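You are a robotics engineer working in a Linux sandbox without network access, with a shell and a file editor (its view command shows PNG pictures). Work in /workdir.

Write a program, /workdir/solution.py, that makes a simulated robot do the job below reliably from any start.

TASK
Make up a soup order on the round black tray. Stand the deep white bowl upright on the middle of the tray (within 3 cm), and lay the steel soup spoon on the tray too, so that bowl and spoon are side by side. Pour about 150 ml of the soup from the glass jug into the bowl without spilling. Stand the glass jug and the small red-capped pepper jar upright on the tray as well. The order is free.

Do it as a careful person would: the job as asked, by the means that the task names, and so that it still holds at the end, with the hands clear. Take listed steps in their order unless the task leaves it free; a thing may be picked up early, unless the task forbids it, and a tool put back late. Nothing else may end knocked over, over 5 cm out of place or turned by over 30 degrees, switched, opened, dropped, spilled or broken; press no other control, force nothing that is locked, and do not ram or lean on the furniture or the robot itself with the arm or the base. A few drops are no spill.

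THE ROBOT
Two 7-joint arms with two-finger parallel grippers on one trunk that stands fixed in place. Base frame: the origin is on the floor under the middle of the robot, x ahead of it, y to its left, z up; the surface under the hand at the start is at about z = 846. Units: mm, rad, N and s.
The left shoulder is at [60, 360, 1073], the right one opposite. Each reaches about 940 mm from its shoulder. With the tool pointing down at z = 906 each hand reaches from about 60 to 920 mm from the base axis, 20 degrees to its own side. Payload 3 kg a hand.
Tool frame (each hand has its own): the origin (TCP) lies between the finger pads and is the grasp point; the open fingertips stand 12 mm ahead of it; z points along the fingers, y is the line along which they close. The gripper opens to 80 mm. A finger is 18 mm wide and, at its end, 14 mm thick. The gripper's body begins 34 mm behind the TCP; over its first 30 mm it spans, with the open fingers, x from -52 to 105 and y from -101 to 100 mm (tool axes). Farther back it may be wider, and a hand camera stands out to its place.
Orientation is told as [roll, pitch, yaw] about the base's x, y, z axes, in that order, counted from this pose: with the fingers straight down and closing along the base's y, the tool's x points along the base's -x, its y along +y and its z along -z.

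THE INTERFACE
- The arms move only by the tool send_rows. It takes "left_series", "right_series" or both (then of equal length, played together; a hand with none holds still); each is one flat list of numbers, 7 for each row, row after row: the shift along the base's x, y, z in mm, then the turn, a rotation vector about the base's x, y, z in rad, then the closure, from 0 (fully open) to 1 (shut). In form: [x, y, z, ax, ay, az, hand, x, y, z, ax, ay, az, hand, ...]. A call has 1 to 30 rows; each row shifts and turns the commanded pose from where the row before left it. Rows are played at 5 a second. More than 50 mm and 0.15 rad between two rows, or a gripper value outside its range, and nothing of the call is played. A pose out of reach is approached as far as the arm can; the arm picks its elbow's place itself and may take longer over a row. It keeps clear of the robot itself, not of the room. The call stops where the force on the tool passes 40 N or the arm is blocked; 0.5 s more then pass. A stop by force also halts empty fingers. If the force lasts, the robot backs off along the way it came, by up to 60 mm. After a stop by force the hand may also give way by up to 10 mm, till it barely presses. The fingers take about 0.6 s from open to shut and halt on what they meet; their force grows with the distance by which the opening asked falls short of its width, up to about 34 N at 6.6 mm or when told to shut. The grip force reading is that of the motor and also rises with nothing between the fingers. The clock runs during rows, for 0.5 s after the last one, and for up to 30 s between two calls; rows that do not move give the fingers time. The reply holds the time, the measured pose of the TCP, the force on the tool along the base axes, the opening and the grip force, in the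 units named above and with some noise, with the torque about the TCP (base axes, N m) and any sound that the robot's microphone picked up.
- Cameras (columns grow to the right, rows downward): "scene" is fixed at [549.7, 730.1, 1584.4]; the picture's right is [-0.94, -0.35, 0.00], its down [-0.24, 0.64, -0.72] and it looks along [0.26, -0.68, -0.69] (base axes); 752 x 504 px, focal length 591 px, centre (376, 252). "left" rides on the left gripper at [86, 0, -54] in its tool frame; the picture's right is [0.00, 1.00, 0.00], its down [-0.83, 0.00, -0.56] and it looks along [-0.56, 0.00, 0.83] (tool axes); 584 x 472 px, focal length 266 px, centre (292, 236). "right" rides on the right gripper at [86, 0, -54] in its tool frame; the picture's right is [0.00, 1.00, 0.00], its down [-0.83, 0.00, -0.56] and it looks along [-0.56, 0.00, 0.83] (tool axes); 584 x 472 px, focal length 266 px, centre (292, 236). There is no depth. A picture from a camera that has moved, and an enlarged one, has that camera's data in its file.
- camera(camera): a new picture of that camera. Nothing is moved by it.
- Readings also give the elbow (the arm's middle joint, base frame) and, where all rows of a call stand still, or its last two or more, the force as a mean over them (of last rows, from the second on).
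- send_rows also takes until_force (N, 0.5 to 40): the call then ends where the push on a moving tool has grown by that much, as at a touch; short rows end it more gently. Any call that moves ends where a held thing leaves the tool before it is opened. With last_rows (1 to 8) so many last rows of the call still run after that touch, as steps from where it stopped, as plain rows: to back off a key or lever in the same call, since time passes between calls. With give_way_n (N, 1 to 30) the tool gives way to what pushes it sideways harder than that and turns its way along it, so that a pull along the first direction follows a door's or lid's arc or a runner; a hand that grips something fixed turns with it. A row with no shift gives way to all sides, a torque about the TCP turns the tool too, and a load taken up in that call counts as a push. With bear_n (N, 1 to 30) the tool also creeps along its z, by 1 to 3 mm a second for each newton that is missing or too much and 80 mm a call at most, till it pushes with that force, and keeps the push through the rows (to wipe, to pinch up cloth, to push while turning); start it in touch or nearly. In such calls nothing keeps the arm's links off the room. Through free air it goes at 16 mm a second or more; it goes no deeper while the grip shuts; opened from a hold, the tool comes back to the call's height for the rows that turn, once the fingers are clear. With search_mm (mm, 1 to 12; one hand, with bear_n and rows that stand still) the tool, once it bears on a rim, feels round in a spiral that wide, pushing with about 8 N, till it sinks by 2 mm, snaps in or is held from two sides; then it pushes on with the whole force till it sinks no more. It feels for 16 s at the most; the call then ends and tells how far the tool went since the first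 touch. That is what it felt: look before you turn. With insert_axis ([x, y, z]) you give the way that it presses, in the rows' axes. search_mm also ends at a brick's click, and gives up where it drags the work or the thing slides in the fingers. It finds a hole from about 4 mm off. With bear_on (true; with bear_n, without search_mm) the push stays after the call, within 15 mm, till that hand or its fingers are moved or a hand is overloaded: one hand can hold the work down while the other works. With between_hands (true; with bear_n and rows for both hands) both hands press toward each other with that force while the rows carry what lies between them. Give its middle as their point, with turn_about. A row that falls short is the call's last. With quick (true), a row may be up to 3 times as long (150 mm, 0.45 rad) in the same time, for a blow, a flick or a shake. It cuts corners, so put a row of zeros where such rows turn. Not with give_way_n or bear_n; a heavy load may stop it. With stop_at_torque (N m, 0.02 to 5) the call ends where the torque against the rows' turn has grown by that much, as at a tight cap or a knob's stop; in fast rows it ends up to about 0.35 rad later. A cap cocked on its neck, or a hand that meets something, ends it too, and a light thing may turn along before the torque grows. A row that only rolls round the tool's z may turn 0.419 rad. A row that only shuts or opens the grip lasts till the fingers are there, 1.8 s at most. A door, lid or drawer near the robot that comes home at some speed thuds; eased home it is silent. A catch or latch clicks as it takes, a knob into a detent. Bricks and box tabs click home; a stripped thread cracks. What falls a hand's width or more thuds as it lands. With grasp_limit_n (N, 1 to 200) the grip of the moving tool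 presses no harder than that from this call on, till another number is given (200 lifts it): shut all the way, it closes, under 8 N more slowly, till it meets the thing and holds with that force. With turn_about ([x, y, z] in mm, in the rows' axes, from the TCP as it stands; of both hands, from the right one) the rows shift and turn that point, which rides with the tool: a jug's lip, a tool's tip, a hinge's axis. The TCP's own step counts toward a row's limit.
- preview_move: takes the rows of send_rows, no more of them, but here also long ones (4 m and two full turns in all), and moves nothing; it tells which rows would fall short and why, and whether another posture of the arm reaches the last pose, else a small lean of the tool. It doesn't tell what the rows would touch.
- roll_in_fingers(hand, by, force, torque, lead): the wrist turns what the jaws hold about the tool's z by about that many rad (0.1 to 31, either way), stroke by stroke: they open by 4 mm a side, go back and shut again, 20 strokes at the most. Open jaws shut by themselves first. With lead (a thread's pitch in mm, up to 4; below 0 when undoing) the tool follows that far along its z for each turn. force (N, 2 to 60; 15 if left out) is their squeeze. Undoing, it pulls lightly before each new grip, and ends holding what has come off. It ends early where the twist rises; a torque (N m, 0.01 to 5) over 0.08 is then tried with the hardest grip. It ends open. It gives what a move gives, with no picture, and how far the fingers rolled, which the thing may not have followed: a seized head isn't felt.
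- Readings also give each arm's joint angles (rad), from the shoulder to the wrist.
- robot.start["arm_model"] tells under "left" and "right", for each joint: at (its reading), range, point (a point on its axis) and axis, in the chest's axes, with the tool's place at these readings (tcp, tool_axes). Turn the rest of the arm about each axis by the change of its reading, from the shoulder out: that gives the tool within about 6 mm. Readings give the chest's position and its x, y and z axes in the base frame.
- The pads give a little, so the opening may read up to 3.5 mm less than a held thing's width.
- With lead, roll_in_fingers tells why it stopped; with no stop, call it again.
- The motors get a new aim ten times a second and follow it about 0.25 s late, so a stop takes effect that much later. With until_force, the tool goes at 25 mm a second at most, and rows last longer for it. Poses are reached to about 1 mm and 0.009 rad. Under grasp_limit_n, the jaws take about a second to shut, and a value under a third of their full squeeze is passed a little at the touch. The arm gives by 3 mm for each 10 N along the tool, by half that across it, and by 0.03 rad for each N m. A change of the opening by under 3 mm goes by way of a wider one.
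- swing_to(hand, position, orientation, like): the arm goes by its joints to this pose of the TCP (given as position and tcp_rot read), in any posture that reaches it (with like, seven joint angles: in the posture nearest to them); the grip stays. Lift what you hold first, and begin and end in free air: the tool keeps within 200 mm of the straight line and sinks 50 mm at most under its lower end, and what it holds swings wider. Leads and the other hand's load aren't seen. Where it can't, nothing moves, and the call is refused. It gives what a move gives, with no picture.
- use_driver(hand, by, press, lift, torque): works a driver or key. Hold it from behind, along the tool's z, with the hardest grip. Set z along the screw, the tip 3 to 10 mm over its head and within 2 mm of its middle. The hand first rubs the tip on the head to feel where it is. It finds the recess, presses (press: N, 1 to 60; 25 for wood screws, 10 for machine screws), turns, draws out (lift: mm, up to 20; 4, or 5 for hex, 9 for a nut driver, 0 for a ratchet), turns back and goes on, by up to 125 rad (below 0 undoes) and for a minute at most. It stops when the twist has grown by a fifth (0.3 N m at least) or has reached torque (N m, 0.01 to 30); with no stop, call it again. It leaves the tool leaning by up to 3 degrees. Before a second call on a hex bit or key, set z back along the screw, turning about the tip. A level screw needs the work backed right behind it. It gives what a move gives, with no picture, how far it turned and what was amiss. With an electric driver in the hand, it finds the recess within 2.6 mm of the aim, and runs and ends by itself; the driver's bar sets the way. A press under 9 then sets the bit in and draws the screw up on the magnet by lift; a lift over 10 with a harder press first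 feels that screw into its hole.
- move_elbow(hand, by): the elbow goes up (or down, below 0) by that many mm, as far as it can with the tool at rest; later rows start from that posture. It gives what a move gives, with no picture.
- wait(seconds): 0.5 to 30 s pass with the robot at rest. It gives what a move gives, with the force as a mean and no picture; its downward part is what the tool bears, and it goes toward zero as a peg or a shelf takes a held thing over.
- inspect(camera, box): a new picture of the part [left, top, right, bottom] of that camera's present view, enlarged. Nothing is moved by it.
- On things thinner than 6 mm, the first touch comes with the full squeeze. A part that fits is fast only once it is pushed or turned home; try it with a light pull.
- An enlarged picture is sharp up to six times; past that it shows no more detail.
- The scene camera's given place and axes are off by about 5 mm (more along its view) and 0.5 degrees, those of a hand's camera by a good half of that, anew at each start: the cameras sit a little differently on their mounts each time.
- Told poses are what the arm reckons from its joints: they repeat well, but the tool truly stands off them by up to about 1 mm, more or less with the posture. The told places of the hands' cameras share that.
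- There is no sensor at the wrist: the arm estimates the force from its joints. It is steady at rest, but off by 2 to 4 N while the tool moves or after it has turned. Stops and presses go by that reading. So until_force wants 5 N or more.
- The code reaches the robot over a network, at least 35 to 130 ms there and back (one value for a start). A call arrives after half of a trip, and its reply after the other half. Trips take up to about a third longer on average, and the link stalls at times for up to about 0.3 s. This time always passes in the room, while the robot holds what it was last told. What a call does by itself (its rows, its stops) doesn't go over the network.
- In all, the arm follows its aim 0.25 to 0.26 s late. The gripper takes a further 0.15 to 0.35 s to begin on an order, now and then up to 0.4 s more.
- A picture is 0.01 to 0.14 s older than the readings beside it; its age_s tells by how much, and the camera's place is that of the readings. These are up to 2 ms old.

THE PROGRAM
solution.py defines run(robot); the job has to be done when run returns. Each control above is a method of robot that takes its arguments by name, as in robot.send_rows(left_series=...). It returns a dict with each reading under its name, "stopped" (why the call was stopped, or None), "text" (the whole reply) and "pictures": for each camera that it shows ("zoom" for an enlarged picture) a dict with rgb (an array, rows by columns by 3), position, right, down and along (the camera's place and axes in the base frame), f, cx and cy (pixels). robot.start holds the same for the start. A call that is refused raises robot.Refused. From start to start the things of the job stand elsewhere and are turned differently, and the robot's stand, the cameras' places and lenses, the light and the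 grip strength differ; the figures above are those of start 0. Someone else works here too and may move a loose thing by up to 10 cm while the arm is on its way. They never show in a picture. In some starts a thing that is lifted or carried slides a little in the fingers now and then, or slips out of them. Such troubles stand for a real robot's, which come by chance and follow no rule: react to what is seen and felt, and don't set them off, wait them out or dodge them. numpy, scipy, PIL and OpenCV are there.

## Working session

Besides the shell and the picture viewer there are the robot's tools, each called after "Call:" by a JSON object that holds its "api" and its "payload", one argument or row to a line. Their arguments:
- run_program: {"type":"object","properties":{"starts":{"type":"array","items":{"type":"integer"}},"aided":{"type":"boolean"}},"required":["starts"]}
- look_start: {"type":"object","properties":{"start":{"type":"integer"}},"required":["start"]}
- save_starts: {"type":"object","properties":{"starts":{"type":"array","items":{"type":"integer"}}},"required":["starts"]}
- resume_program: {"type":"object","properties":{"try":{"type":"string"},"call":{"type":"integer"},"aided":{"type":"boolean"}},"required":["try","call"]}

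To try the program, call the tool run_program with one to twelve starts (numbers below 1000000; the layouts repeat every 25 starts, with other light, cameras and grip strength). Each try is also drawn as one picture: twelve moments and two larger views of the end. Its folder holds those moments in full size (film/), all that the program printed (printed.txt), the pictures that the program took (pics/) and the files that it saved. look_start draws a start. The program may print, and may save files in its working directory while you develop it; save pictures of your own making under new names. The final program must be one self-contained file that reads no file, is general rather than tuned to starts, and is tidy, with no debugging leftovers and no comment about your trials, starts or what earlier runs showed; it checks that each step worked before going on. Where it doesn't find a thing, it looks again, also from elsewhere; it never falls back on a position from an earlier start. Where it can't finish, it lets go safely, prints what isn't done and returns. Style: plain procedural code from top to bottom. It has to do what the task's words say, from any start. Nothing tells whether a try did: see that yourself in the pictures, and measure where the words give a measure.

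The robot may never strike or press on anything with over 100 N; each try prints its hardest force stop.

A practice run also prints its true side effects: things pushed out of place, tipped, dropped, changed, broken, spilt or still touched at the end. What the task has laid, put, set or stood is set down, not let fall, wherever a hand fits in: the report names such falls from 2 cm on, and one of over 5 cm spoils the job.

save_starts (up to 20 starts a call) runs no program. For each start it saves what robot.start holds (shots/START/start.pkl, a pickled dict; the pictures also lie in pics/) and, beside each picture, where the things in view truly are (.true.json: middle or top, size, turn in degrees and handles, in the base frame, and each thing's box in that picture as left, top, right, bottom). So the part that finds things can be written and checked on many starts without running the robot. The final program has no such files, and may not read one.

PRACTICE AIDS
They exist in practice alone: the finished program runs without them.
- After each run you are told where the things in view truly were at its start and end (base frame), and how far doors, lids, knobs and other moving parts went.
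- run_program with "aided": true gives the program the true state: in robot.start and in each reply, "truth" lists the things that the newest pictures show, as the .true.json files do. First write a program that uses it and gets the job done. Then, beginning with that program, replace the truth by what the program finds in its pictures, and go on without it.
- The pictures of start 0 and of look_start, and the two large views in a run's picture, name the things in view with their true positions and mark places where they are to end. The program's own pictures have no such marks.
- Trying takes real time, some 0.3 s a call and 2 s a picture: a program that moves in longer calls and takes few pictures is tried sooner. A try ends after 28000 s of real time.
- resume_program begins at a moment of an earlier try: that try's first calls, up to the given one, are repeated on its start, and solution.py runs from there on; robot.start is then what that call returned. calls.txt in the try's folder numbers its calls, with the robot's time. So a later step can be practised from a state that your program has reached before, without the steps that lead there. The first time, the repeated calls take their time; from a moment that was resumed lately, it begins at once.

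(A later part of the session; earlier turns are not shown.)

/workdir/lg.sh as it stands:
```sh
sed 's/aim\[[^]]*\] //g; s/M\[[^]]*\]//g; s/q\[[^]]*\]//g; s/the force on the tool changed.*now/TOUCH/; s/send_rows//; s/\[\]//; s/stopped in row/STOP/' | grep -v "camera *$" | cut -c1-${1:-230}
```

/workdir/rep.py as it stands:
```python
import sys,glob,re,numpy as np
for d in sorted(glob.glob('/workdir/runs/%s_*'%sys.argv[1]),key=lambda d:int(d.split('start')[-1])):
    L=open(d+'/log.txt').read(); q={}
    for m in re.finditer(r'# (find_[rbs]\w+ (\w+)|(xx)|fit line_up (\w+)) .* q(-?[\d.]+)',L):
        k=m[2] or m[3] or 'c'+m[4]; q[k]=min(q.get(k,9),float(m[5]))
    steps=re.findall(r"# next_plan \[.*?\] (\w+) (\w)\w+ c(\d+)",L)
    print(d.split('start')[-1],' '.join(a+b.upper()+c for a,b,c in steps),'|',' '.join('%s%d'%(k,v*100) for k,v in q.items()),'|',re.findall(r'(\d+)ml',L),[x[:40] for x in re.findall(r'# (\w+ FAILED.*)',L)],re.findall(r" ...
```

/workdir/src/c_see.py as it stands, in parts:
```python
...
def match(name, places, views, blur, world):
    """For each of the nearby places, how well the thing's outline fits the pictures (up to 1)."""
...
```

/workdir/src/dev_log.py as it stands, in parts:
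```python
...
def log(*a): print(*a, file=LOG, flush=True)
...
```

Call:
{"api": "run_program", "payload": {
  "starts": [88,89,90,91,92,93,94,95,97,98,99,121]
}}

```text
start 88: the program ran to its end; ended at 172 s after 91 calls; force stops 0; side effects: none; picture: runs/020_start88/film.png
truly, at the start (base frame, mm): deep bowl middle [855.0, 104.0, 883.0], turned -90.0 degrees; round serving tray middle [670.0, -155.0, 859.0], turned -90.0 degrees; soup spoon middle [623.0, 127.0, 858.0], turned -150.0 degrees; small glass jug middle [598.0, 320.0, 924.0], turned 67.0 degrees; spice jar middle [939.0, 272.0, 917.0], turned 113.0 degrees; sandwich press switch middle [699.0, 390.0, 878.0], turned to -7.0 degrees (shut -7.0, open 7.0); sandwich press plate middle [813.0, 500.0, 943.0], turned to -0.0 degrees (shut 0.0, open 100.0); sandwich press middle [836.0, 500.0, 884.0], turned -90.0 degrees; oblong plate middle [971.0, -150.0, 1053.0], turned -89.0 degrees; oblong plate middle [973.0, -147.0, 1042.0], turned -89.0 degrees; oblong plate middle [973.0, -150.0, 1032.0], turned -89.0 degrees; oblong plate middle [973.0, -147.0, 1021.0], turned -91.0 degrees; oblong plate middle [970.0, -149.0, 1010.0], turned -91.0 degrees
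truly, at the end (base frame, mm): deep bowl middle [694.0, -169.0, 891.0], turned -97.0 degrees; round serving tray middle [673.0, -158.0, 859.0], turned -91.0 degrees; soup spoon middle [668.0, -273.0, 873.0], turned 7.0 degrees; small glass jug middle [598.0, 320.0, 924.0], turned 67.0 degrees; spice jar middle [939.0, 272.0, 917.0], turned 113.0 degrees; sandwich press switch middle [699.0, 390.0, 878.0], turned to -7.0 degrees (shut -7.0, open 7.0); dishwasher power button middle [519.0, -746.0, 818.0], slid to -0.0 (shut 0.0, open 4.0); dishwasher start button middle [519.0, -786.0, 818.0], slid to -0.0 (shut 0.0, open 4.0); sandwich press plate middle [813.0, 500.0, 943.0], turned to -0.0 degrees (shut 0.0, open 100.0)
truly, parts that move: sandwich press switch turns from -7 (shut) to 7 (open) degrees: -7 at the start, -7 to -7 on the way, -7 at the end; sandwich press plate turns from 0 (shut) to 100 (open) degrees: -0 at the start, -0 to -0 on the way, -0 at the end; fridge counter cutlery drawer slides from 0 (shut) to 344 (open) mm: 0 at the start, 0 to 0 on the way, 0 at the end; toaster browning dial turns from 0 (shut) to 250 (open) degrees: 100 at the start, 100 to 100 on the way, 100 at the end; dishwasher power button slides from 0 (shut) to 4 (open) mm: -0 at the start, -0 to -0 on the way, -0 at the end; dishwasher start button slides from 0 (shut) to 4 (open) mm: -0 at the start, -0 to -0 on the way, -0 at the end
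The spoon did not arrive.
Poured: 0 ml.
Not done: the spoon was not found; the bowl is not in its place on the tray; the jug is not in its place on the tray; the jar is not in its place on the tray; the portion is not right.

start 89: the program ran to its end; ended at 345 s after 157 calls; force stops 0; side effects: none; picture: runs/020_start89/film.png
truly, at the start (base frame, mm): deep bowl middle [855.0, 54.0, 883.0], turned -90.0 degrees; round serving tray middle [670.0, -205.0, 859.0], turned -90.0 degrees; soup spoon middle [629.0, 104.0, 858.0], turned -42.0 degrees; small glass jug middle [593.0, 439.0, 924.0], turned -156.0 degrees; spice jar middle [912.0, 235.0, 917.0], turned -68.0 degrees; sandwich press plate middle [813.0, 450.0, 943.0], turned to -0.0 degrees (shut 0.0, open 100.0); sandwich press middle [836.0, 450.0, 884.0], turned -90.0 degrees
truly, at the end (base frame, mm): deep bowl middle [682.0, -208.0, 891.0], turned -82.0 degrees; round serving tray middle [670.0, -205.0, 859.0], turned -90.0 degrees; soup spoon middle [672.0, -327.0, 866.0], turned 0.0 degrees; small glass jug middle [572.0, -125.0, 932.0], turned 46.0 degrees; spice jar middle [698.0, -77.0, 925.0], turned -52.0 degrees
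truly, parts that move: sandwich press plate turns from 0 (shut) to 100 (open) degrees: -0 at the start, -0 to -0 on the way, -0 at the end; sandwich press switch turns from -7 (shut) to 7 (open) degrees: -7 at the start, -7 to -7 on the way, -7 at the end; toaster lever slides from 0 (shut) to 76 (open) mm: -0 at the start, -0 to -0 on the way, -0 at the end; toaster browning dial turns from 0 (shut) to 250 (open) degrees: 100 at the start, 100 to 100 on the way, 100 at the end; toaster cancel button slides from 0 (shut) to 2 (open) mm: -0 at the start, -0 to -0 on the way, -0 at the end; fridge counter right door turns from 0 (shut) to 105 (open) degrees: 0 at the start, 0 to 0 on the way, 0 at the end; fridge counter cutlery drawer slides from 0 (shut) to 344 (open) mm: 0 at the start, 0 to 0 on the way, 0 at the end; fridge counter defrost button slides from 0 (shut) to 4 (open) mm: -0 at the start, -0 to -0 on the way, -0 at the end
The bowl is not where it was.
Poured: 141 ml.
The order is made up.

start 90: the program ran to its end; ended at 362 s after 160 calls; force stops 0; side effects: none; picture: runs/020_start90/film.png
truly, at the start (base frame, mm): deep bowl middle [962.0, 109.0, 883.0], turned -88.0 degrees; round serving tray middle [670.0, -205.0, 859.0], turned -90.0 degrees; soup spoon middle [736.0, 89.0, 858.0], turned -137.0 degrees; small glass jug middle [598.0, 273.0, 924.0], turned 105.0 degrees; spice jar middle [746.0, 217.0, 917.0], turned 99.0 degrees; sandwich press switch middle [699.0, 340.0, 878.0], turned to -7.0 degrees (shut -7.0, open 7.0); sandwich press plate middle [813.0, 450.0, 943.0], turned to -0.0 degrees (shut 0.0, open 100.0); sandwich press middle [836.0, 450.0, 884.0], turned -90.0 degrees
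truly, at the end (base frame, mm): deep bowl middle [677.0, -216.0, 891.0], turned -83.0 degrees; round serving tray middle [670.0, -205.0, 859.0], turned -90.0 degrees; soup spoon middle [669.0, -329.0, 866.0], turned 0.0 degrees; small glass jug middle [567.0, -129.0, 932.0], turned 53.0 degrees; spice jar middle [697.0, -82.0, 925.0], turned 99.0 degrees
truly, parts that move: sandwich press switch turns from -7 (shut) to 7 (open) degrees: -7 at the start, -7 to -7 on the way, -7 at the end; sandwich press plate turns from 0 (shut) to 100 (open) degrees: -0 at the start, -0 to -0 on the way, -0 at the end; fridge counter cutlery drawer slides from 0 (shut) to 344 (open) mm: 0 at the start, 0 to 0 on the way, 0 at the end; fridge counter defrost button slides from 0 (shut) to 4 (open) mm: -0 at the start, -0 to -0 on the way, -0 at the end; fridge counter power button slides from 0 (shut) to 4 (open) mm: -0 at the start, -0 to -0 on the way, -0 at the end
The spoon is not where it was.
Poured: 155 ml.
The order is made up.

start 91: the program ran to its end; ended at 330 s after 157 calls; force stops 0; side effects: none; picture: runs/020_start91/film.png
truly, at the start (base frame, mm): deep bowl middle [855.0, 4.0, 883.0], turned -90.0 degrees; round serving tray middle [670.0, -255.0, 859.0], turned -90.0 degrees; soup spoon middle [594.0, 99.0, 858.0], turned -91.0 degrees; small glass jug middle [598.0, 273.0, 924.0], turned -13.0 degrees; spice jar middle [809.0, 180.0, 917.0], turned -126.0 degrees; sandwich press switch middle [699.0, 290.0, 878.0], turned to -7.0 degrees (shut -7.0, open 7.0); sandwich press plate middle [813.0, 400.0, 943.0], turned to -0.0 degrees (shut 0.0, open 100.0)
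truly, at the end (base frame, mm): deep bowl middle [678.0, -260.0, 891.0], turned -91.0 degrees; round serving tray middle [670.0, -255.0, 859.0], turned -90.0 degrees; soup spoon middle [669.0, -377.0, 866.0], turned 0.0 degrees; small glass jug middle [559.0, -173.0, 932.0], turned 54.0 degrees; spice jar middle [697.0, -128.0, 925.0], turned -171.0 degrees; toaster browning dial middle [672.0, 770.0, 888.0], turned to 100.0 degrees (shut 0.0, open 250.0)
truly, parts that move: sandwich press switch turns from -7 (shut) to 7 (open) degrees: -7 at the start, -7 to -7 on the way, -7 at the end; sandwich press plate turns from 0 (shut) to 100 (open) degrees: -0 at the start, -0 to -0 on the way, -0 at the end; toaster browning dial turns from 0 (shut) to 250 (open) degrees: 100 at the start, 100 to 100 on the way, 100 at the end; fridge counter cutlery drawer slides from 0 (shut) to 344 (open) mm: 0 at the start, 0 to 0 on the way, 0 at the end; fridge counter right door turns from 0 (shut) to 105 (open) degrees: 0 at the start, 0 to 0 on the way, 0 at the end; fridge counter power button slides from 0 (shut) to 4 (open) mm: -0 at the start, -0 to -0 on the way, -0 at the end; fridge counter defrost button slides from 0 (shut) to 4 (open) mm: -0 at the start, -0 to -0 on the way, -0 at the end; wall power strip switch turns from -12 (shut) to 12 (open) degrees: 12 at the start, 12 to 12 on the way, 12 at the end
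Poured: 144 ml.
The order is made up.

start 92: the program ran to its end; ended at 318 s after 149 calls; force stops 0; side effects: none; picture: runs/020_start92/film.png
truly, at the start (base frame, mm): deep bowl middle [905.0, 4.0, 883.0], turned -90.0 degrees; round serving tray middle [720.0, -255.0, 859.0], turned -90.0 degrees; soup spoon middle [690.0, 119.0, 858.0], turned -151.0 degrees; small glass jug middle [651.0, 270.0, 924.0], turned 71.0 degrees; spice jar middle [919.0, 148.0, 917.0], turned 69.0 degrees; sandwich press switch middle [749.0, 290.0, 878.0], turned to -7.0 degrees (shut -7.0, open 7.0)
truly, at the end (base frame, mm): deep bowl middle [732.0, -259.0, 891.0], turned -111.0 degrees; round serving tray middle [720.0, -255.0, 859.0], turned -90.0 degrees; soup spoon middle [720.0, -378.0, 866.0], turned 0.0 degrees; small glass jug middle [618.0, -179.0, 932.0], turned 48.0 degrees; spice jar middle [748.0, -130.0, 925.0], turned 54.0 degrees
truly, parts that move: sandwich press switch turns from -7 (shut) to 7 (open) degrees: -7 at the start, -7 to -7 on the way, -7 at the end; sandwich press plate turns from 0 (shut) to 100 (open) degrees: -0 at the start, -0 to -0 on the way, -0 at the end; fridge counter cutlery drawer slides from 0 (shut) to 344 (open) mm: 0 at the start, 0 to 0 on the way, 0 at the end; fridge counter right door turns from 0 (shut) to 105 (open) degrees: 0 at the start, 0 to 0 on the way, 0 at the end; fridge counter defrost button slides from 0 (shut) to 4 (open) mm: -0 at the start, -0 to -0 on the way, -0 at the end; fridge counter power button slides from 0 (shut) to 4 (open) mm: -0 at the start, -0 to -0 on the way, -0 at the end
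Poured: 150 ml.
The order is made up.

start 93: the program ran to its end; ended at 355 s after 159 calls; force stops 0; side effects: none; picture: runs/020_start93/film.png
truly, at the start (base frame, mm): deep bowl middle [855.0, 204.0, 883.0], turned -90.0 degrees; round serving tray middle [670.0, -55.0, 859.0], turned -90.0 degrees; soup spoon middle [598.0, 264.0, 858.0], turned -45.0 degrees; small glass jug middle [613.0, 427.0, 924.0], turned -98.0 degrees; spice jar middle [942.0, 366.0, 917.0], turned 88.0 degrees; sandwich press switch middle [699.0, 490.0, 878.0], turned to -7.0 degrees (shut -7.0, open 7.0); sandwich press plate middle [813.0, 600.0, 943.0], turned to -0.0 degrees (shut 0.0, open 100.0)
truly, at the end (base frame, mm): deep bowl middle [683.0, -63.0, 891.0], turned -97.0 degrees; round serving tray middle [670.0, -55.0, 859.0], turned -90.0 degrees; soup spoon middle [673.0, -174.0, 866.0], turned -2.0 degrees; small glass jug middle [566.0, 21.0, 932.0], turned 66.0 degrees; spice jar middle [700.0, 68.0, 925.0], turned 13.0 degrees; dishwasher power button middle [519.0, -646.0, 818.0], slid to -0.0 (shut 0.0, open 4.0); dishwasher start button middle [519.0, -686.0, 818.0], slid to -0.0 (shut 0.0, open 4.0); sandwich press switch middle [699.0, 490.0, 878.0], turned to -7.0 degrees (shut -7.0, open 7.0); dishwasher drain button middle [519.0, -726.0, 818.0], slid to -0.0 (shut 0.0, open 4.0)
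truly, parts that move: sandwich press switch turns from -7 (shut) to 7 (open) degrees: -7 at the start, -7 to -7 on the way, -7 at the end; sandwich press plate turns from 0 (shut) to 100 (open) degrees: -0 at the start, -0 to -0 on the way, -0 at the end; fridge counter cutlery drawer slides from 0 (shut) to 344 (open) mm: 0 at the start, 0 to 0 on the way, 0 at the end; fridge counter defrost button slides from 0 (shut) to 4 (open) mm: -0 at the start, -0 to -0 on the way, -0 at the end; fridge counter power button slides from 0 (shut) to 4 (open) mm: -0 at the start, -0 to -0 on the way, -0 at the end; dishwasher power button slides from 0 (shut) to 4 (open) mm: -0 at the start, -0 to -0 on the way, -0 at the end; dishwasher start button slides from 0 (shut) to 4 (open) mm: -0 at the start, -0 to -0 on the way, -0 at the end; dishwasher drain button slides from 0 (shut) to 4 (open) mm: -0 at the start, -0 to -0 on the way, -0 at the end
The spoon is not where it was.
Poured: 143 ml.
The order is made up.

start 94: the program ran to its end; ended at 327 s after 148 calls; force stops 0; side effects: none; picture: runs/020_start94/film.png
truly, at the start (base frame, mm): deep bowl middle [909.0, 93.0, 883.0], turned -86.0 degrees; round serving tray middle [720.0, -205.0, 859.0], turned -90.0 degrees; soup spoon middle [669.0, 107.0, 858.0], turned -15.0 degrees; small glass jug middle [683.0, 322.0, 924.0], turned 99.0 degrees; spice jar middle [915.0, 243.0, 917.0], turned -96.0 degrees; oblong plate middle [1022.0, -199.0, 1053.0], turned -89.0 degrees; oblong plate middle [1023.0, -197.0, 1042.0], turned -89.0 degrees; oblong plate middle [1023.0, -200.0, 1032.0], turned -89.0 degrees; sandwich press switch middle [749.0, 340.0, 878.0], turned to -7.0 degrees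 (shut -7.0, open 7.0); oblong plate middle [1023.0, -197.0, 1021.0], turned -91.0 degrees; oblong plate middle [1020.0, -198.0, 1010.0], turned -91.0 degrees; oblong plate middle [1024.0, -197.0, 1000.0], turned -91.0 degrees; oblong plate middle [1023.0, -198.0, 989.0], turned -91.0 degrees; oblong plate middle [1023.0, -198.0, 979.0], turned -91.0 degrees
truly, at the end (base frame, mm): deep bowl middle [734.0, -208.0, 891.0], turned -112.0 degrees; round serving tray middle [720.0, -205.0, 859.0], turned -90.0 degrees; soup spoon middle [720.0, -327.0, 866.0], turned 0.0 degrees; small glass jug middle [618.0, -128.0, 932.0], turned 50.0 degrees; spice jar middle [746.0, -85.0, 925.0], turned 128.0 degrees
truly, parts that move: sandwich press switch turns from -7 (shut) to 7 (open) degrees: -7 at the start, -7 to -7 on the way, -7 at the end; sandwich press plate turns from 0 (shut) to 100 (open) degrees: -0 at the start, -0 to -0 on the way, -0 at the end; fridge counter cutlery drawer slides from 0 (shut) to 344 (open) mm: 0 at the start, 0 to 0 on the way, 0 at the end; fridge counter right door turns from 0 (shut) to 105 (open) degrees: 0 at the start, 0 to 0 on the way, 0 at the end; fridge counter defrost button slides from 0 (shut) to 4 (open) mm: -0 at the start, -0 to -0 on the way, -0 at the end; fridge counter power button slides from 0 (shut) to 4 (open) mm: -0 at the start, -0 to -0 on the way, -0 at the end
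Poured: 155 ml.
The order is made up.

start 95: the program ran to its end; ended at 216 s after 111 calls; force stops 0; side effects: glass jug broken; spilled 215 ml or g; glass jug was dropped, not set down; something was spilt; picture: runs/020_start95/film.png
truly, at the start (base frame, mm): deep bowl middle [855.0, 4.0, 883.0], turned -90.0 degrees; round serving tray middle [670.0, -255.0, 859.0], turned -90.0 degrees; soup spoon middle [650.0, 35.0, 858.0], turned -90.0 degrees; small glass jug middle [630.0, 189.0, 924.0], turned -90.0 degrees; spice jar middle [812.0, 191.0, 917.0], turned 61.0 degrees; sandwich press switch middle [699.0, 290.0, 878.0], turned to -7.0 degrees (shut -7.0, open 7.0); sandwich press plate middle [813.0, 400.0, 943.0], turned to -0.0 degrees (shut 0.0, open 100.0); side plate middle [971.0, 301.0, 1388.0], turned -90.0 degrees; side plate middle [969.0, 299.0, 1397.0], turned -90.0 degrees; side plate middle [970.0, 299.0, 1406.0], turned -90.0 degrees; side plate middle [969.0, 300.0, 1415.0], turned -91.0 degrees; side plate middle [970.0, 301.0, 1424.0], turned -90.0 degrees; side plate middle [969.0, 299.0, 1433.0], turned -90.0 degrees; side plate middle [969.0, 300.0, 1442.0], turned -90.0 degrees; stove kettle middle [965.0, 15.0, 1490.0], turned 10.0 degrees; sandwich press middle [836.0, 400.0, 884.0], turned -90.0 degrees
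truly, at the end (base frame, mm): deep bowl middle [700.0, -297.0, 891.0], turned -91.0 degrees; round serving tray middle [689.0, -294.0, 859.0], turned -87.0 degrees; soup spoon middle [709.0, -417.0, 866.0], turned 3.0 degrees; small glass jug middle [8051.0, -50700.0, -59932.0], turned 115.0 degrees; spice jar middle [812.0, 191.0, 917.0], turned 61.0 degrees
truly, parts that move: sandwich press switch turns from -7 (shut) to 7 (open) degrees: -7 at the start, -7 to -7 on the way, -7 at the end; sandwich press plate turns from 0 (shut) to 100 (open) degrees: -0 at the start, -0 to -0 on the way, -0 at the end; fridge counter cutlery drawer slides from 0 (shut) to 344 (open) mm: 0 at the start, 0 to 0 on the way, 0 at the end
The spoon did not arrive.
The jug did not arrive.
Poured: 0 ml.
Not done: the jug was not found; the spoon is not in its place on the tray; the jar is not in its place on the tray; the portion is not right.

start 97: the program ran to its end; ended at 332 s after 149 calls; force stops 0; side effects: none; picture: runs/020_start97/film.png
truly, at the start (base frame, mm): deep bowl middle [806.0, -141.0, 883.0], turned -1.0 degrees; round serving tray middle [620.0, -505.0, 859.0], turned -90.0 degrees; soup spoon middle [589.0, -153.0, 858.0], turned 3.0 degrees; small glass jug middle [535.0, 33.0, 924.0], turned 97.0 degrees; spice jar middle [951.0, -147.0, 917.0], turned -88.0 degrees; sandwich press switch middle [649.0, 40.0, 878.0], turned to -7.0 degrees (shut -7.0, open 7.0); sandwich press plate middle [763.0, 150.0, 943.0], turned to -0.0 degrees (shut 0.0, open 100.0); sandwich press middle [786.0, 150.0, 884.0], turned -90.0 degrees
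truly, at the end (base frame, mm): deep bowl middle [629.0, -512.0, 891.0], turned -7.0 degrees; round serving tray middle [620.0, -505.0, 859.0], turned -90.0 degrees; soup spoon middle [622.0, -628.0, 866.0], turned 0.0 degrees; small glass jug middle [522.0, -433.0, 932.0], turned 22.0 degrees; spice jar middle [693.0, -398.0, 925.0], turned -178.0 degrees; toaster browning dial middle [622.0, 520.0, 888.0], turned to 100.0 degrees (shut 0.0, open 250.0); toaster lever middle [745.0, 550.0, 973.0], slid to -0.0 (shut 0.0, open 76.0); toaster middle [762.0, 550.0, 945.0], turned -90.0 degrees
truly, parts that move: sandwich press switch turns from -7 (shut) to 7 (open) degrees: -7 at the start, -7 to -7 on the way, -7 at the end; sandwich press plate turns from 0 (shut) to 100 (open) degrees: -0 at the start, -0 to -0 on the way, -0 at the end; toaster browning dial turns from 0 (shut) to 250 (open) degrees: 100 at the start, 100 to 100 on the way, 100 at the end; toaster lever slides from 0 (shut) to 76 (open) mm: -0 at the start, -0 to -0 on the way, -0 at the end; fridge counter cutlery drawer slides from 0 (shut) to 344 (open) mm: 0 at the start, 0 to 0 on the way, 0 at the end; fridge counter right door turns from 0 (shut) to 105 (open) degrees: 0 at the start, 0 to 0 on the way, 0 at the end; fridge counter defrost button slides from 0 (shut) to 4 (open) mm: -0 at the start, -0 to -0 on the way, -0 at the end; fridge counter power button slides from 0 (shut) to 4 (open) mm: -0 at the start, -0 to -0 on the way, -0 at the end
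Poured: 155 ml.
The order is made up.

start 98: the program ran to its end; ended at 328 s after 150 calls; force stops 0; side effects: none; picture: runs/020_start98/film.png
truly, at the start (base frame, mm): deep bowl middle [855.0, -46.0, 883.0], turned -90.0 degrees; round serving tray middle [670.0, -305.0, 859.0], turned -90.0 degrees; soup spoon middle [608.0, 26.0, 858.0], turned -58.0 degrees; small glass jug middle [611.0, 214.0, 924.0], turned -64.0 degrees; spice jar middle [924.0, 104.0, 917.0], turned 62.0 degrees; sandwich press switch middle [699.0, 240.0, 878.0], turned to -7.0 degrees (shut -7.0, open 7.0); sandwich press plate middle [813.0, 350.0, 943.0], turned to -0.0 degrees (shut 0.0, open 100.0); sandwich press middle [836.0, 350.0, 884.0], turned -90.0 degrees
truly, at the end (base frame, mm): deep bowl middle [683.0, -311.0, 891.0], turned -90.0 degrees; round serving tray middle [670.0, -305.0, 859.0], turned -90.0 degrees; soup spoon middle [671.0, -428.0, 866.0], turned 0.0 degrees; small glass jug middle [571.0, -231.0, 932.0], turned 44.0 degrees; spice jar middle [700.0, -184.0, 925.0], turned 47.0 degrees
truly, parts that move: sandwich press switch turns from -7 (shut) to 7 (open) degrees: -7 at the start, -7 to -7 on the way, -7 at the end; sandwich press plate turns from 0 (shut) to 100 (open) degrees: -0 at the start, -0 to -0 on the way, -0 at the end; fridge counter cutlery drawer slides from 0 (shut) to 344 (open) mm: 0 at the start, 0 to 0 on the way, 0 at the end; fridge counter right door turns from 0 (shut) to 105 (open) degrees: 0 at the start, 0 to 0 on the way, 0 at the end; toaster browning dial turns from 0 (shut) to 250 (open) degrees: 100 at the start, 100 to 100 on the way, 100 at the end; fridge counter defrost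 button slides from 0 (shut) to 4 (open) mm: -0 at the start, -0 to -0 on the way, -0 at the end; fridge counter power button slides from 0 (shut) to 4 (open) mm: -0 at the start, -0 to -0 on the way, -0 at the end
Poured: 154 ml.
The order is made up.

start 99: the program ran to its end; ended at 370 s after 169 calls; force stops 0; side effects: none; picture: runs/020_start99/film.png
truly, at the start (base frame, mm): deep bowl middle [855.0, 4.0, 883.0], turned -90.0 degrees; round serving tray middle [670.0, -255.0, 859.0], turned -90.0 degrees; soup spoon middle [628.0, 52.0, 858.0], turned -178.0 degrees; small glass jug middle [582.0, 303.0, 924.0], turned -94.0 degrees; spice jar middle [579.0, 192.0, 917.0], turned 118.0 degrees; sandwich press switch middle [699.0, 290.0, 878.0], turned to -7.0 degrees (shut -7.0, open 7.0)
truly, at the end (base frame, mm): deep bowl middle [676.0, -258.0, 891.0], turned -83.0 degrees; round serving tray middle [670.0, -255.0, 859.0], turned -90.0 degrees; soup spoon middle [671.0, -378.0, 866.0], turned 1.0 degrees; small glass jug middle [560.0, -170.0, 932.0], turned 56.0 degrees; spice jar middle [700.0, -130.0, 925.0], turned 118.0 degrees
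truly, parts that move: sandwich press switch turns from -7 (shut) to 7 (open) degrees: -7 at the start, -7 to -7 on the way, -7 at the end; sandwich press plate turns from 0 (shut) to 100 (open) degrees: -0 at the start, -0 to -0 on the way, -0 at the end; toaster browning dial turns from 0 (shut) to 250 (open) degrees: 100 at the start, 100 to 100 on the way, 100 at the end; fridge counter cutlery drawer slides from 0 (shut) to 344 (open) mm: 0 at the start, 0 to 0 on the way, 0 at the end; fridge counter defrost button slides from 0 (shut) to 4 (open) mm: -0 at the start, -0 to -0 on the way, -0 at the end; fridge counter power button slides from 0 (shut) to 4 (open) mm: -0 at the start, -0 to -0 on the way, -0 at the end
The spoon is not where it was.
Poured: 155 ml.
The order is made up.

start 121: the program ran to its end; ended at 326 s after 147 calls; force stops 0; side effects: none; picture: runs/020_start121/film.png
truly, at the start (base frame, mm): deep bowl middle [805.0, -246.0, 883.0], turned -90.0 degrees; round serving tray middle [620.0, -505.0, 859.0], turned -90.0 degrees; soup spoon middle [584.0, -228.0, 858.0], turned 172.0 degrees; small glass jug middle [547.0, -48.0, 924.0], turned -108.0 degrees; spice jar middle [956.0, -162.0, 917.0], turned 130.0 degrees; sandwich press plate middle [763.0, 150.0, 943.0], turned to -0.0 degrees (shut 0.0, open 100.0); side plate middle [921.0, 51.0, 1388.0], turned -90.0 degrees; side plate middle [919.0, 49.0, 1397.0], turned -90.0 degrees; side plate middle [920.0, 49.0, 1406.0], turned -90.0 degrees; side plate middle [919.0, 50.0, 1415.0], turned -91.0 degrees; side plate middle [920.0, 51.0, 1424.0], turned -90.0 degrees; side plate middle [919.0, 49.0, 1433.0], turned -90.0 degrees; side plate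 middle [919.0, 51.0, 1442.0], turned -90.0 degrees; sandwich press middle [786.0, 150.0, 884.0], turned -90.0 degrees; clay dish middle [920.0, 260.0, 1394.0], turned -91.0 degrees
truly, at the end (base frame, mm): deep bowl middle [629.0, -508.0, 891.0], turned -98.0 degrees; round serving tray middle [620.0, -505.0, 859.0], turned -90.0 degrees; soup spoon middle [621.0, -624.0, 866.0], turned 180.0 degrees; small glass jug middle [522.0, -432.0, 932.0], turned 16.0 degrees; spice jar middle [690.0, -392.0, 925.0], turned 40.0 degrees; toaster middle [762.0, 550.0, 945.0], turned -90.0 degrees
truly, parts that move: sandwich press plate turns from 0 (shut) to 100 (open) degrees: -0 at the start, -0 to -0 on the way, -0 at the end; sandwich press switch turns from -7 (shut) to 7 (open) degrees: -7 at the start, -7 to -7 on the way, -7 at the end; toaster browning dial turns from 0 (shut) to 250 (open) degrees: 100 at the start, 100 to 100 on the way, 100 at the end; microwave time dial turns from 0 (shut) to 330 (open) degrees: 0 at the start, 0 to 0 on the way, 0 at the end; wall power strip switch turns from -12 (shut) to 12 (open) degrees: 12 at the start, 12 to 12 on the way, 12 at the end; fridge counter cutlery drawer slides from 0 (shut) to 344 (open) mm: 0 at the start, 0 to 0 on the way, 0 at the end; toaster cancel button slides from 0 (shut) to 2 (open) mm: -0 at the start, -0 to -0 on the way, -0 at the end; fridge counter defrost button slides from 0 (shut) to 4 (open) mm: -0 at the start, -0 to -0 on the way, -0 at the end
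Poured: 150 ml.
The order is made up.
```

```bash
cd /workdir && python rep.py 020; echo == 88; cat runs/020_start88/log.txt | sh lg.sh 150 | grep -v "1160\.\|1159\.\|find_round" | sed -n 8,80p
```

```text
88 spoonR14 spoonR18 bowlL6 | tray75 press38 bowl87 jar64 jug64 spoon22 cspoon40 cbowl86 | [] [] []
89 spoonR11 bowlL7 bowlL5 jugL24 jarL25 | tray75 press46 bowl88 jar88 jug71 spoon46 cspoon56 cbowl20 cjug46 cjar85 | ['258', '117'] [] []
90 spoonR20 spoonR43 bowlL30 jugL18 jarL9 | tray88 press39 bowl82 jar84 jug62 spoon39 cspoon12 cbowl86 cjug55 cjar86 | ['256', '101'] [] []
91 spoonR14 bowlL6 jugL20 jarL12 | tray82 press42 bowl84 jar83 jug62 spoon50 cspoon50 cbowl82 cjug67 cjar74 | ['261', '117'] [] []
92 spoonR22 bowlL9 jugL23 jarL14 | tray77 press45 bowl84 jar86 jug61 spoon38 cspoon48 cbowl93 cjug65 cjar57 | ['258', '108'] [] []
93 spoonL20 spoonL18 bowlL6 jugL20 jarL15 | tray77 press44 bowl89 jar86 jug62 spoon37 cspoon21 cbowl88 cjug63 cjar35 | ['257', '115'] [] []
94 spoonR10 bowlL7 jugL17 jarL37 | tray75 press39 bowl87 jar84 jug57 spoon37 cspoon68 cbowl91 cjug64 cjar43 | ['254', '99'] [] []
95 spoonR14 spoonR19 bowlL7 jugL20 | tray73 press43 bowl85 jar76 jug34 spoon42 cspoon49 cbowl88 cjug66 | [] [] ['heard: crash']
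97 spoonR10 bowlR7 jugR18 jarR30 | tray67 press45 bowl87 jar84 jug75 spoon37 cspoon67 cbowl89 cjug62 cjar87 | ['252', '97'] [] []
98 spoonR12 bowlR6 jugR24 jarL23 | tray71 press42 bowl85 jar74 jug67 spoon48 cspoon67 cbowl93 cjug60 cjar46 | ['257', '103'] [] []
99 spoonR15 spoonR21 bowlL6 jugL46 jarR9 | tray73 press40 bowl89 jar86 jug72 spoon32 cspoon4 cbowl87 cjug65 cjar87 | ['255', '100'] [] []
121 spoonR12 bowlR6 jugR21 jarR29 | tray66 press43 bowl87 jar80 jug69 spoon35 cspoon70 cbowl89 cjug43 cjar88 | ['254', '105'] [] []
== 88
17.6 inspect   
19.3  l [632.4, 190.9, 1099.8] w80.0 F[-1.1, -0.1, 1.6]     
19.3 inspect   
# fit find_handle jug [592.8 310.8 850.    0. ] d[ 0.5 -0.4  0.   0. ] q0.64 
# find_handle True [592.8 310.8 850.   66. ] 
# next_plan ['spoon', 'bowl', 'jug', 'jar'] spoon right c14 [614.9 123.4 865.    0.    0.   30.9] [ 667.5 -278.1  858.     0. ] 
28.2  r [613.6, 124.7, 913.5] w38.4 F[-0.1, 2.8, -0.9]     
# fit line_up spoon [621.1 124.6 850.  209.2] d[-0.6 -2.9  0.  -1.7] q0.77 
30.2  r [615.1, 122.3, 908.5] w38.4 F[0.2, 0.0, 0.9]     
# fit line_up spoon [620.9 124.7 850.  209.4] d[-1.  -0.4  0.   0.2] q0.75 
32.9  r [615.2, 121.3, 864.5] w38.4 F[-1.0, 0.9, 0.5]     
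34.2  r [615.3, 121.3, 864.5] w6.8 F[-1.1, 0.9, 0.4]     
36.2  r [614.5, 123.2, 900.9] w6.8 F[0.3, 1.8, -2.5]     
38.8  r [631.5, 12.3, 901.8] w0.0 F[-1.1, 0.2, -1.7]   STOP 11 (right hand): the held thing left the tool; the commanded pose is now the measured one 
40.0  r [630.9, 12.9, 901.3] w38.0 F[-3.0, -0.4, -1.1]     
41.7  r [631.6, 12.2, 951.2] w38.0 F[-1.8, 0.1, -1.7]     
# find_bowl bowl [850.4 104.9 850.    0. ] q0.87 
# find_spoon spoon [618.7  79.4 850.  225.5] q0.35 
# next_plan ['spoon', 'bowl', 'jug', 'jar'] spoon right c18 [621.5  82.3 865.    0.    0.   45.5] [ 667.7 -277.6  858.     0. ] 
66.6  r [621.4, 79.8, 915.5] w38.0 F[-1.8, 1.6, -1.1]     
# fit line_up spoon [621.5  81.3 850.  227.3] d[2.8 1.9 0.  1.8] q0.40 
67.8  r [623.3, 83.9, 907.1] w38.0 F[-2.1, 0.5, 0.1]     
# fit line_up spoon [620.5  82.4 850.  228.6] d[0.  2.1 0.  1.3] q0.42 
70.5  r [622.6, 83.9, 864.9] w38.0 F[2.4, 0.3, -0.8]     
71.8  r [622.4, 84.0, 864.1] w2.8 F[1.8, 0.4, -1.4]     
74.5  r [620.6, 82.7, 901.2] w2.8 F[1.0, 0.8, -1.9]     
81.2  r [663.1, -277.1, 900.3] w2.8 F[-0.6, -2.7, -1.3]     
85.2  r [663.5, -277.9, 869.3] w2.8 F[-0.6, -0.2, 0.1]   STOP 17 (right hand): TOUCH   
86.3  r [663.4, -277.9, 869.3] w38.0 F[-0.4, 0.6, -1.5]     
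88.0  r [663.3, -277.6, 920.1] w38.0 F[0.7, 1.6, -0.3]     
94.5  r [420.8, -519.5, 1158.8] w38.0 F[2.3, 5.8, 0.1]     
# find_bowl bowl [850.7 103.9 850.    0. ] q0.87 
# find_spoon spoon [ 677.8 -283.7  858.   367.1] q0.28 
# next_plan ['bowl', 'jug', 'jar'] bowl left c6 [832.3 172.5 898.  -20.    0.   15. ] [ 679.6 -165.7  858.     0. ] 
116.4  l [827.5, 189.5, 945.1] w48.0 F[0.4, -0.9, -0.2]     
# fit line_up bowl [853.3 103.9 850.    0. ] d[2.6 0.  0.  0. ] q0.86 
118.4  l [829.9, 185.1, 937.9] w48.0 F[0.2, -1.0, 0.5]     
# fit line_up bowl [852.9 104.1 850.    0. ] d[0.9 0.  0.  0. ] q0.86 
121.0  l [833.7, 172.1, 896.7] w48.0 F[-0.3, 0.9, 2.5]     
122.6  l [833.8, 173.4, 898.3] w4.4 F[2.3, 0.3, 3.1]     
124.7  l [831.8, 186.2, 940.8] w4.4 F[-0.4, -1.6, -3.3]     
130.3  l [661.1, -97.8, 941.7] w4.8 F[0.0, 0.1, -2.7]     
# fit transfer bowl [ 663.9 -170.1  889.3    0. ] d[-15.8  -4.4  -4.7   0. ] q0.45 
131.7  l [677.1, -92.3, 941.9] w4.4 F[-1.0, -1.3, -2.2]     
133.8  l [677.2, -92.5, 930.6] w4.4 F[1.4, 1.1, -0.1]   STOP 8 (left hand): TOUCH li  
135.0  l [677.1, -93.3, 931.0] w48.0 F[0.9, 0.5, 1.3]     
136.9  l [672.7, -75.3, 977.0] w48.0 F[1.7, 0.9, 0.0]     
# find_bowl bowl [ 690.8 -168.3  858.     0. ] q0.98 
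# find_spoon spoon [ 784.9 -322.1  858.7  177.9] q0.23 
# find_spoon spoon [ 647.  -277.2  858.   348.1] q0.23 
# find_spoon spoon [ 672.6 -273.3  858.    -3.8] q0.22 
```

```bash
cd /workdir && cat runs/020_start95/log.txt | sh lg.sh 170 | grep -v "find_round \(jar\|press\)" | sed -n 12,140p | grep -v " r .* l \| l .* r "
```

```text
17.2 inspect   
18.9  l [669.7, 199.4, 1099.5] w80.0 F[-2.2, -0.3, -0.1]     
18.9 inspect   
20.7  l [668.1, 79.4, 1099.9] w80.0 F[-1.5, -0.2, -0.6]     
20.7 inspect   
# fit find_handle jug [628.6 198.6 850.    0. ] d[-0.4 -0.5  0.   0. ] q0.66 
25.1  l [420.7, 519.9, 1161.0] w80.0 F[-1.3, -2.3, -0.2]     
# find_handle True [628.6 198.6 850.  -88. ] 
# next_plan ['spoon', 'bowl', 'jug', 'jar'] spoon right c14 [648.2  26.5 865.    0.    0.   90.7] [ 669.7 -378.1  858.     0. ] 
31.1  r [648.3, 25.8, 914.6] w38.2 F[0.7, -0.1, -2.6]     
# fit line_up spoon [650.6  34.9 850.  269.8] d[ 2.5  0.4  0.  -1. ] q0.55 
33.1  r [649.8, 27.6, 907.3] w38.2 F[0.7, -1.7, -0.9]     
# fit line_up spoon [650.6  34.  850.  269.9] d[ 0.  -0.8  0.   0.1] q0.49 
35.9  r [650.8, 25.9, 864.3] w38.2 F[0.3, 1.6, -0.2]     
37.2  r [650.8, 26.0, 864.2] w6.7 F[0.3, 1.7, -0.1]     
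39.2  r [648.6, 12.7, 901.5] w7.8 F[-0.3, 0.2, -2.4]     
40.4  r [649.5, 0.8, 900.4] w0.0 F[1.2, 1.0, -0.1]   STOP 4 (right hand): the held thing left the tool; the commanded pose is now the measured one  
41.6  r [648.9, 2.2, 900.5] w38.0 F[1.1, 1.0, 0.0]     
43.4  r [649.0, 0.8, 949.7] w38.0 F[-0.9, 1.3, -2.4]     
47.4  r [420.9, -520.3, 1160.9] w38.0 F[0.5, 2.4, 0.1]     
# find_round tray [ 670.1 -255.   850.     0. ] q0.86 
# find_bowl bowl [853.6   3.6 850.    0. ] q0.85 
# find_round jug [629.3 199.3 850.    0. ] q0.60 
# find_spoon spoon [649.1  27.5 854.9 269. ] q0.42 
# next_plan ['spoon', 'bowl', 'jug', 'jar'] spoon right c19 [648.7   7.5 869.9   0.    0.   89. ] [ 670.1 -378.   858.     0. ] 
66.2  r [649.4, 8.3, 920.8] w38.5 F[-0.5, 0.9, -1.0]     
# fit line_up spoon [651.2  29.6 854.9 268.1] d[ 2.1  2.1  0.  -0.9] q0.53 
67.5  r [651.1, 8.2, 911.3] w38.5 F[-0.8, 1.2, -0.3]     
# fit line_up spoon [652.1  29.9 854.9 267.6] d[ 0.9  1.1  0.  -0.5] q0.54 
70.2  r [650.7, 8.9, 869.6] w38.5 F[0.3, 0.8, 1.0]     
71.5  r [650.9, 10.1, 871.3] w10.4 F[0.9, 1.1, 2.5]     
73.3  r [648.3, 6.2, 899.8] w6.2 F[1.8, -0.8, -2.8]     
79.5  r [690.4, -377.0, 900.5] w6.2 F[0.9, 0.3, -1.0]     
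82.9  r [690.5, -379.1, 874.5] w6.2 F[0.1, -1.7, -0.1]   STOP 14 (right hand): TOUCH   
84.1  r [690.6, -379.1, 874.5] w38.2 F[-0.3, -1.5, 0.3]     
85.9  r [690.0, -378.9, 924.4] w38.2 F[0.0, -2.7, -1.6]     
92.3  r [420.4, -520.6, 1159.1] w38.2 F[-0.2, -0.2, 0.3]     
# find_round tray [ 670.2 -255.   850.     0. ] q0.88 
# find_bowl bowl [852.9   3.8 850.    0. ] q0.86 
# find_round jug [629.1 199.6 850.    0. ] q0.61 
# find_spoon spoon [ 682.8 -377.2  858.     0.1] q0.64 
# next_plan ['bowl', 'jug', 'jar'] bowl left c7 [802.7  54.  898.  -20.    0.   45. ] [ 678.2 -261.   858.     0. ] 
111.3  l [790.4, 66.2, 945.8] w48.0 F[-2.1, -0.4, 0.5]     
# fit line_up bowl [852.9   2.6 850.    0. ] d[ 0.  -1.2  0.   0. ] q0.88 
112.6  l [792.9, 63.4, 937.4] w48.0 F[-1.9, -0.5, 1.0]     
# fit line_up bowl [852.8   2.7 850.    0. ] d[-0.4  0.   0.   0. ] q0.89 
115.3  l [802.2, 53.1, 897.8] w48.0 F[-0.4, -0.4, 0.3]     
116.7  l [803.5, 53.5, 900.0] w8.0 F[0.4, 1.1, 2.9]     
118.8  l [801.5, 53.8, 938.8] w7.9 F[-0.3, -0.4, -4.6]     
125.2  l [628.3, -211.5, 942.5] w7.9 F[-1.1, -1.4, -4.3]     
# fit transfer bowl [ 674.9 -265.2  891.7    0. ] d[-3.3 -4.2 -2.3  0. ] q0.78 
126.5  l [632.2, -206.3, 941.8] w7.9 F[-1.0, -0.8, -4.2]     
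130.6  l [631.3, -206.6, 909.7] w7.9 F[0.0, 0.6, -1.9]   STOP 18 (left hand): TOUCH l  
131.8  l [631.5, -206.7, 909.8] w47.9 F[0.3, 1.0, 0.5]     
133.8  l [619.1, -195.1, 955.8] w47.9 F[1.1, 1.2, 0.5]     
139.0  l [418.9, 520.5, 1161.0] w47.9 F[1.8, -1.0, -2.5]     
# find_round tray [ 669.9 -254.9  850.     0. ] q0.90 
# find_bowl bowl [ 680.4 -258.4  858.     0. ] q0.99 
# find_round jug [629.3 198.8 850.    0. ] q0.59 
# find_spoon spoon [ 682.6 -379.4  858.     0.6] q0.55 
# next_plan ['jug', 'jar'] jug left c20 [629.3 198.8 983.    0.    0.  -88. ] [ 561.3 -187.1  858.    49. ] 
159.3  l [629.0, 198.3, 1032.9] w79.9 F[3.1, -1.7, -2.6]     
# fit line_up jug [628.4 199.3 850.  -88. ] d[-0.9  0.5  0.   0. ] q0.68 
160.6  l [628.3, 199.2, 1025.2] w79.9 F[3.5, -1.4, -1.8]     
# fit line_up jug [629.  199.1 850.  -88. ] d[0.5 0.  0.  0. ] q0.66 
163.2  l [629.2, 199.7, 982.5] w79.9 F[-0.1, 1.0, -0.1]     
165.1  l [629.6, 199.8, 982.6] w65.8 F[0.5, 1.1, -0.5]     
167.3  l [628.5, 198.7, 1014.7] w67.2 F[-1.4, -0.1, -5.8]     
171.3  l [568.0, 18.8, 1015.4] w67.2 F[-2.2, 1.8, -4.8]     
175.1  l [559.4, -172.1, 1017.3] w0.0 F[-2.5, 2.7, 1.8]   STOP 16 (left hand): the held thing left the tool; the commanded pose is now the measured one  
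177.1  l [559.6, -171.8, 1016.5] w80.0 F[-2.8, 2.4, 1.1]    ['heard: crash'] 
178.9  l [559.1, -171.4, 1067.2] w80.0 F[-3.3, 1.3, 1.6]     
184.3  l [420.0, 519.2, 1160.1] w80.0 F[-2.6, 2.1, 0.6]     
187.4 swing_to l [420.2, 519.5, 1159.9] w80.0 F[-2.3, 0.7, 1.4]     
# find_round tray [ 688.9 -294.6  850.     0. ] q0.86 
# find_bowl bowl [ 700.2 -296.9  858.     0. ] q0.98 
# find_round jug [ 565.  -353.2  858.     0. ] q0.36 
# find_spoon spoon [ 708.6 -417.5  858.     3.4] q0.44 
# find_round jug [ 902.1 -459.6  850.     0. ] q0.34 
# find_round jug [ 574.2 -299.7  858.     0. ] q0.34 
```

View /workdir/runs/020_start95/film.png

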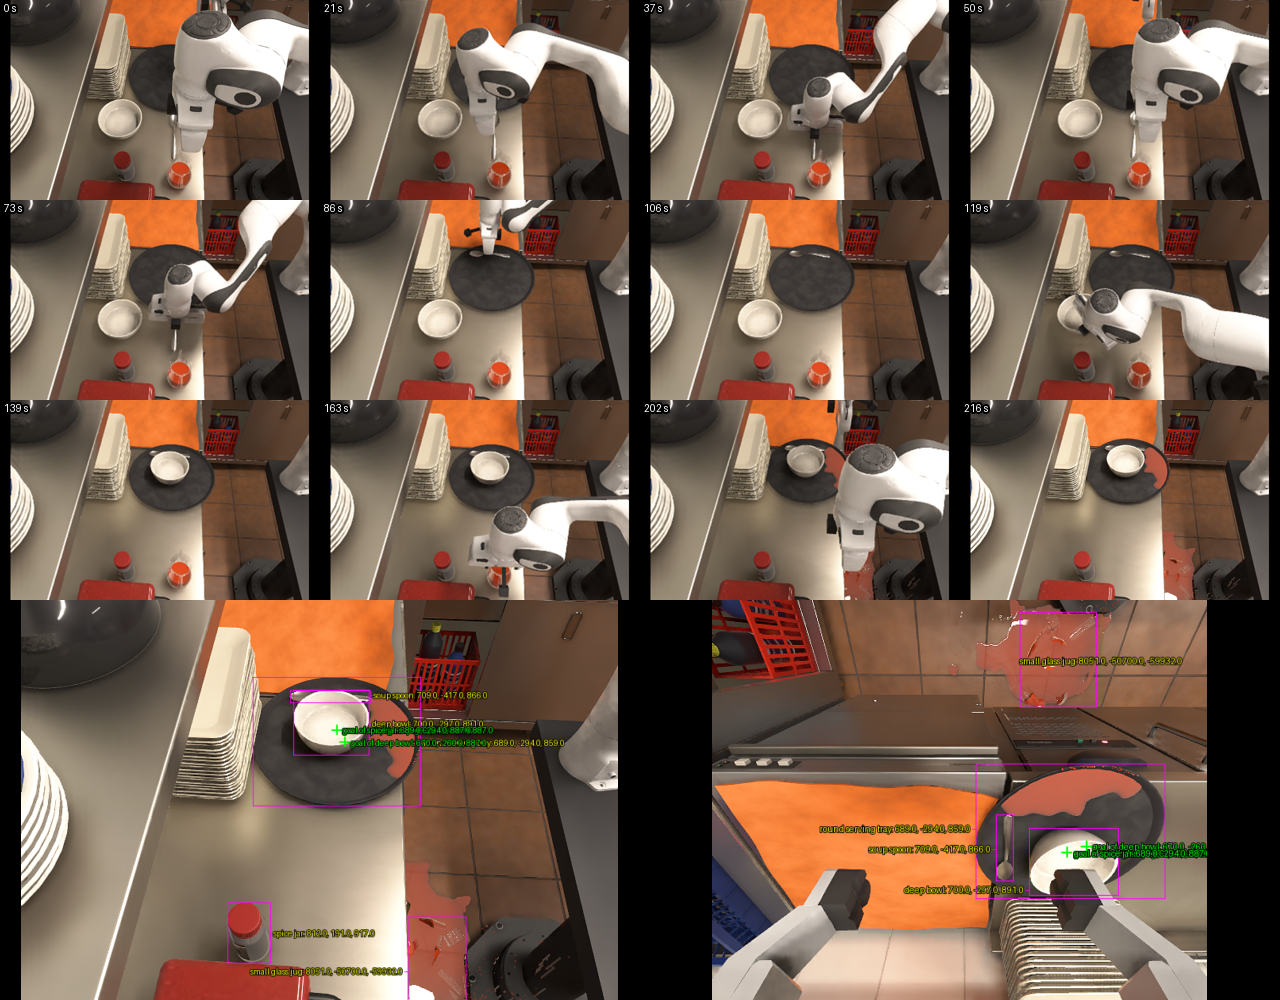

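```bash
cd /workdir && cat > wid.py <<'E'
import sys,glob,re,numpy as np
rows=[]
for d in sorted(glob.glob('/workdir/runs/0*')):
    if int(d.split('/')[-1][:3])<int(sys.argv[1]): continue
    try: L=open(d+'/log.txt').read().split('\n')
    except: continue
    cur=None
    for l in L:
        m=re.match(r"# next_plan \[.*?\] (\w+) (\w)\w+ c\d+ \[(.*?)\] \[(.*?)\]",l)
        if m: cur=dict(run=d.split('/')[-1],name=m[1],pick=list(map(float,m[3].split())),goal=list(map(float,m[4].split())),w=[],z=[],s=''); rows.append(cur); continue
        if l.startswith('# surface'): cur=dict(run=d.split('/')[-1],name='pour',pick=[0,0,969,0,0,0],goal=[0,0,850],w=[],z=[],s=''); rows.append(cur); continue
        m=re.match(r"[\d.]+ \w+ [lr] \[(.*?)\] aim\[.*?\] w([\d.]+)",l)
        if m and cur and l.count(' aim')==1:
            w=float(m[2]); op={'spoon':36,'bowl':46}.get(cur['name'],78)
            if w<op and not cur.get('done'): cur['w'].append(w); cur['z'].append(float(m[1].split(',')[2])); cur['s']+='L' if 'left the tool' in l else ''
            elif cur['w']: cur['done']=1
for n in sys.argv[2:]:
    print(n)
    for r in rows:
        if r['name']==n and r['w']: print(' ',r['run'].replace('start',''),[int(a) for a in r['pick'][2:5]],*r['w'],'dz%.1f'%(r['z'][-1]-r['z'][0]-(r['goal'][2]-850)),r['s'])
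E
python wid.py 12 jug bowl | paste - - | cut -c1-150
```

```text
jug	  018_1 [983, 0, 0] 65.6 65.6 65.6 65.6 65.6 dz0.0 
  020_121 [983, 0, 0] 61.2 61.2 61.0 61.0 61.0 dz0.3 	  020_89 [983, 0, 0] 65.5 65.5 65.5 65.5 65.5 dz0.1 
  020_90 [983, 0, 0] 65.7 65.7 65.7 65.7 dz0.1 	  020_91 [983, 0, 0] 65.8 65.8 65.8 65.8 65.8 dz0.4 
  020_92 [983, 0, -15] 61.6 61.6 61.6 61.6 61.6 dz0.1 	  020_93 [983, 0, 0] 65.8 65.8 65.8 65.8 65.8 dz0.1 
  020_94 [983, 0, 0] 61.2 61.2 61.2 61.2 61.2 dz0.2 	  020_95 [983, 0, 0] 65.8 67.2 67.2 0.0 dz26.7 L
  020_97 [983, 0, 0] 65.6 65.6 65.6 65.6 65.6 dz-0.2 	  020_98 [983, 0, -15] 61.2 61.2 61.2 61.2 61.2 dz0.2 
  020_99 [983, 0, 0] 65.7 65.7 65.7 65.7 65.7 dz0.3 	bowl
  018_1 [898, -20, 0] 8.2 8.2 8.2 8.2 8.2 dz2.3 	  019_0 [898, -20, 0] 4.3 4.3 4.3 dz34.7 
  019_0 [914, -20, 0] 4.3 4.3 4.3 4.3 4.3 dz-17.2 	  019_14 [898, -20, 0] 4.4 4.4 4.4 dz33.9 
  019_14 [914, -20, 0] 7.2 7.2 7.2 7.2 7.2 dz-19.9 	  019_20 [898, -20, 0] 8.2 8.0 8.0 dz36.1 
  019_20 [911, -20, 0] 5.8 4.4 4.4 4.4 4.4 dz-2.6 	  019_23 [898, 20, 0] 8.1 7.9 7.9 dz35.0 
  019_23 [914, -20, 0] 8.1 8.1 8.1 8.1 7.9 dz-20.0 	  019_7 [898, 20, 0] 8.1 8.1 8.1 dz35.8 
  019_7 [914, -20, 0] 7.3 7.3 7.3 7.3 7.3 dz-19.3 	  019_9 [898, -20, 0] 8.6 8.0 8.0 dz34.6 
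  019_9 [916, -20, 0] 4.4 4.4 4.4 4.4 4.4 dz-18.2 	  020_121 [898, -20, 0] 4.3 4.3 4.3 4.3 4.3 dz-0.9 
  020_88 [898, -20, 0] 4.4 4.4 4.8 4.4 4.4 dz24.3 	  020_89 [898, -20, 0] 4.4 4.4 4.6 4.6 4.4 dz0.5 
  020_90 [898, 20, 0] 4.4 4.4 4.4 4.4 4.4 4.4 dz-0.2 	  020_91 [898, -20, 0] 8.4 8.2 8.2 8.2 8.2 dz2.7 
  020_92 [898, -20, 0] 4.4 4.4 4.4 4.4 4.4 dz0.6 	  020_93 [898, -20, 0] 4.4 4.4 4.4 4.4 4.4 dz0.6 
  020_94 [898, -20, 0] 4.3 4.3 4.3 4.3 4.3 dz0.5 	  020_95 [898, -20, 0] 8.0 7.9 7.9 7.9 7.9 dz1.7 
  020_97 [898, 20, 0] 4.4 4.4 4.4 4.4 4.4 dz0.2 	  020_98 [898, 20, 0] 8.2 8.2 7.9 7.9 7.9 dz0.5 
  020_99 [898, -20, 0] 4.3 4.3 4.3 4.3 4.3 dz0.5 	
```

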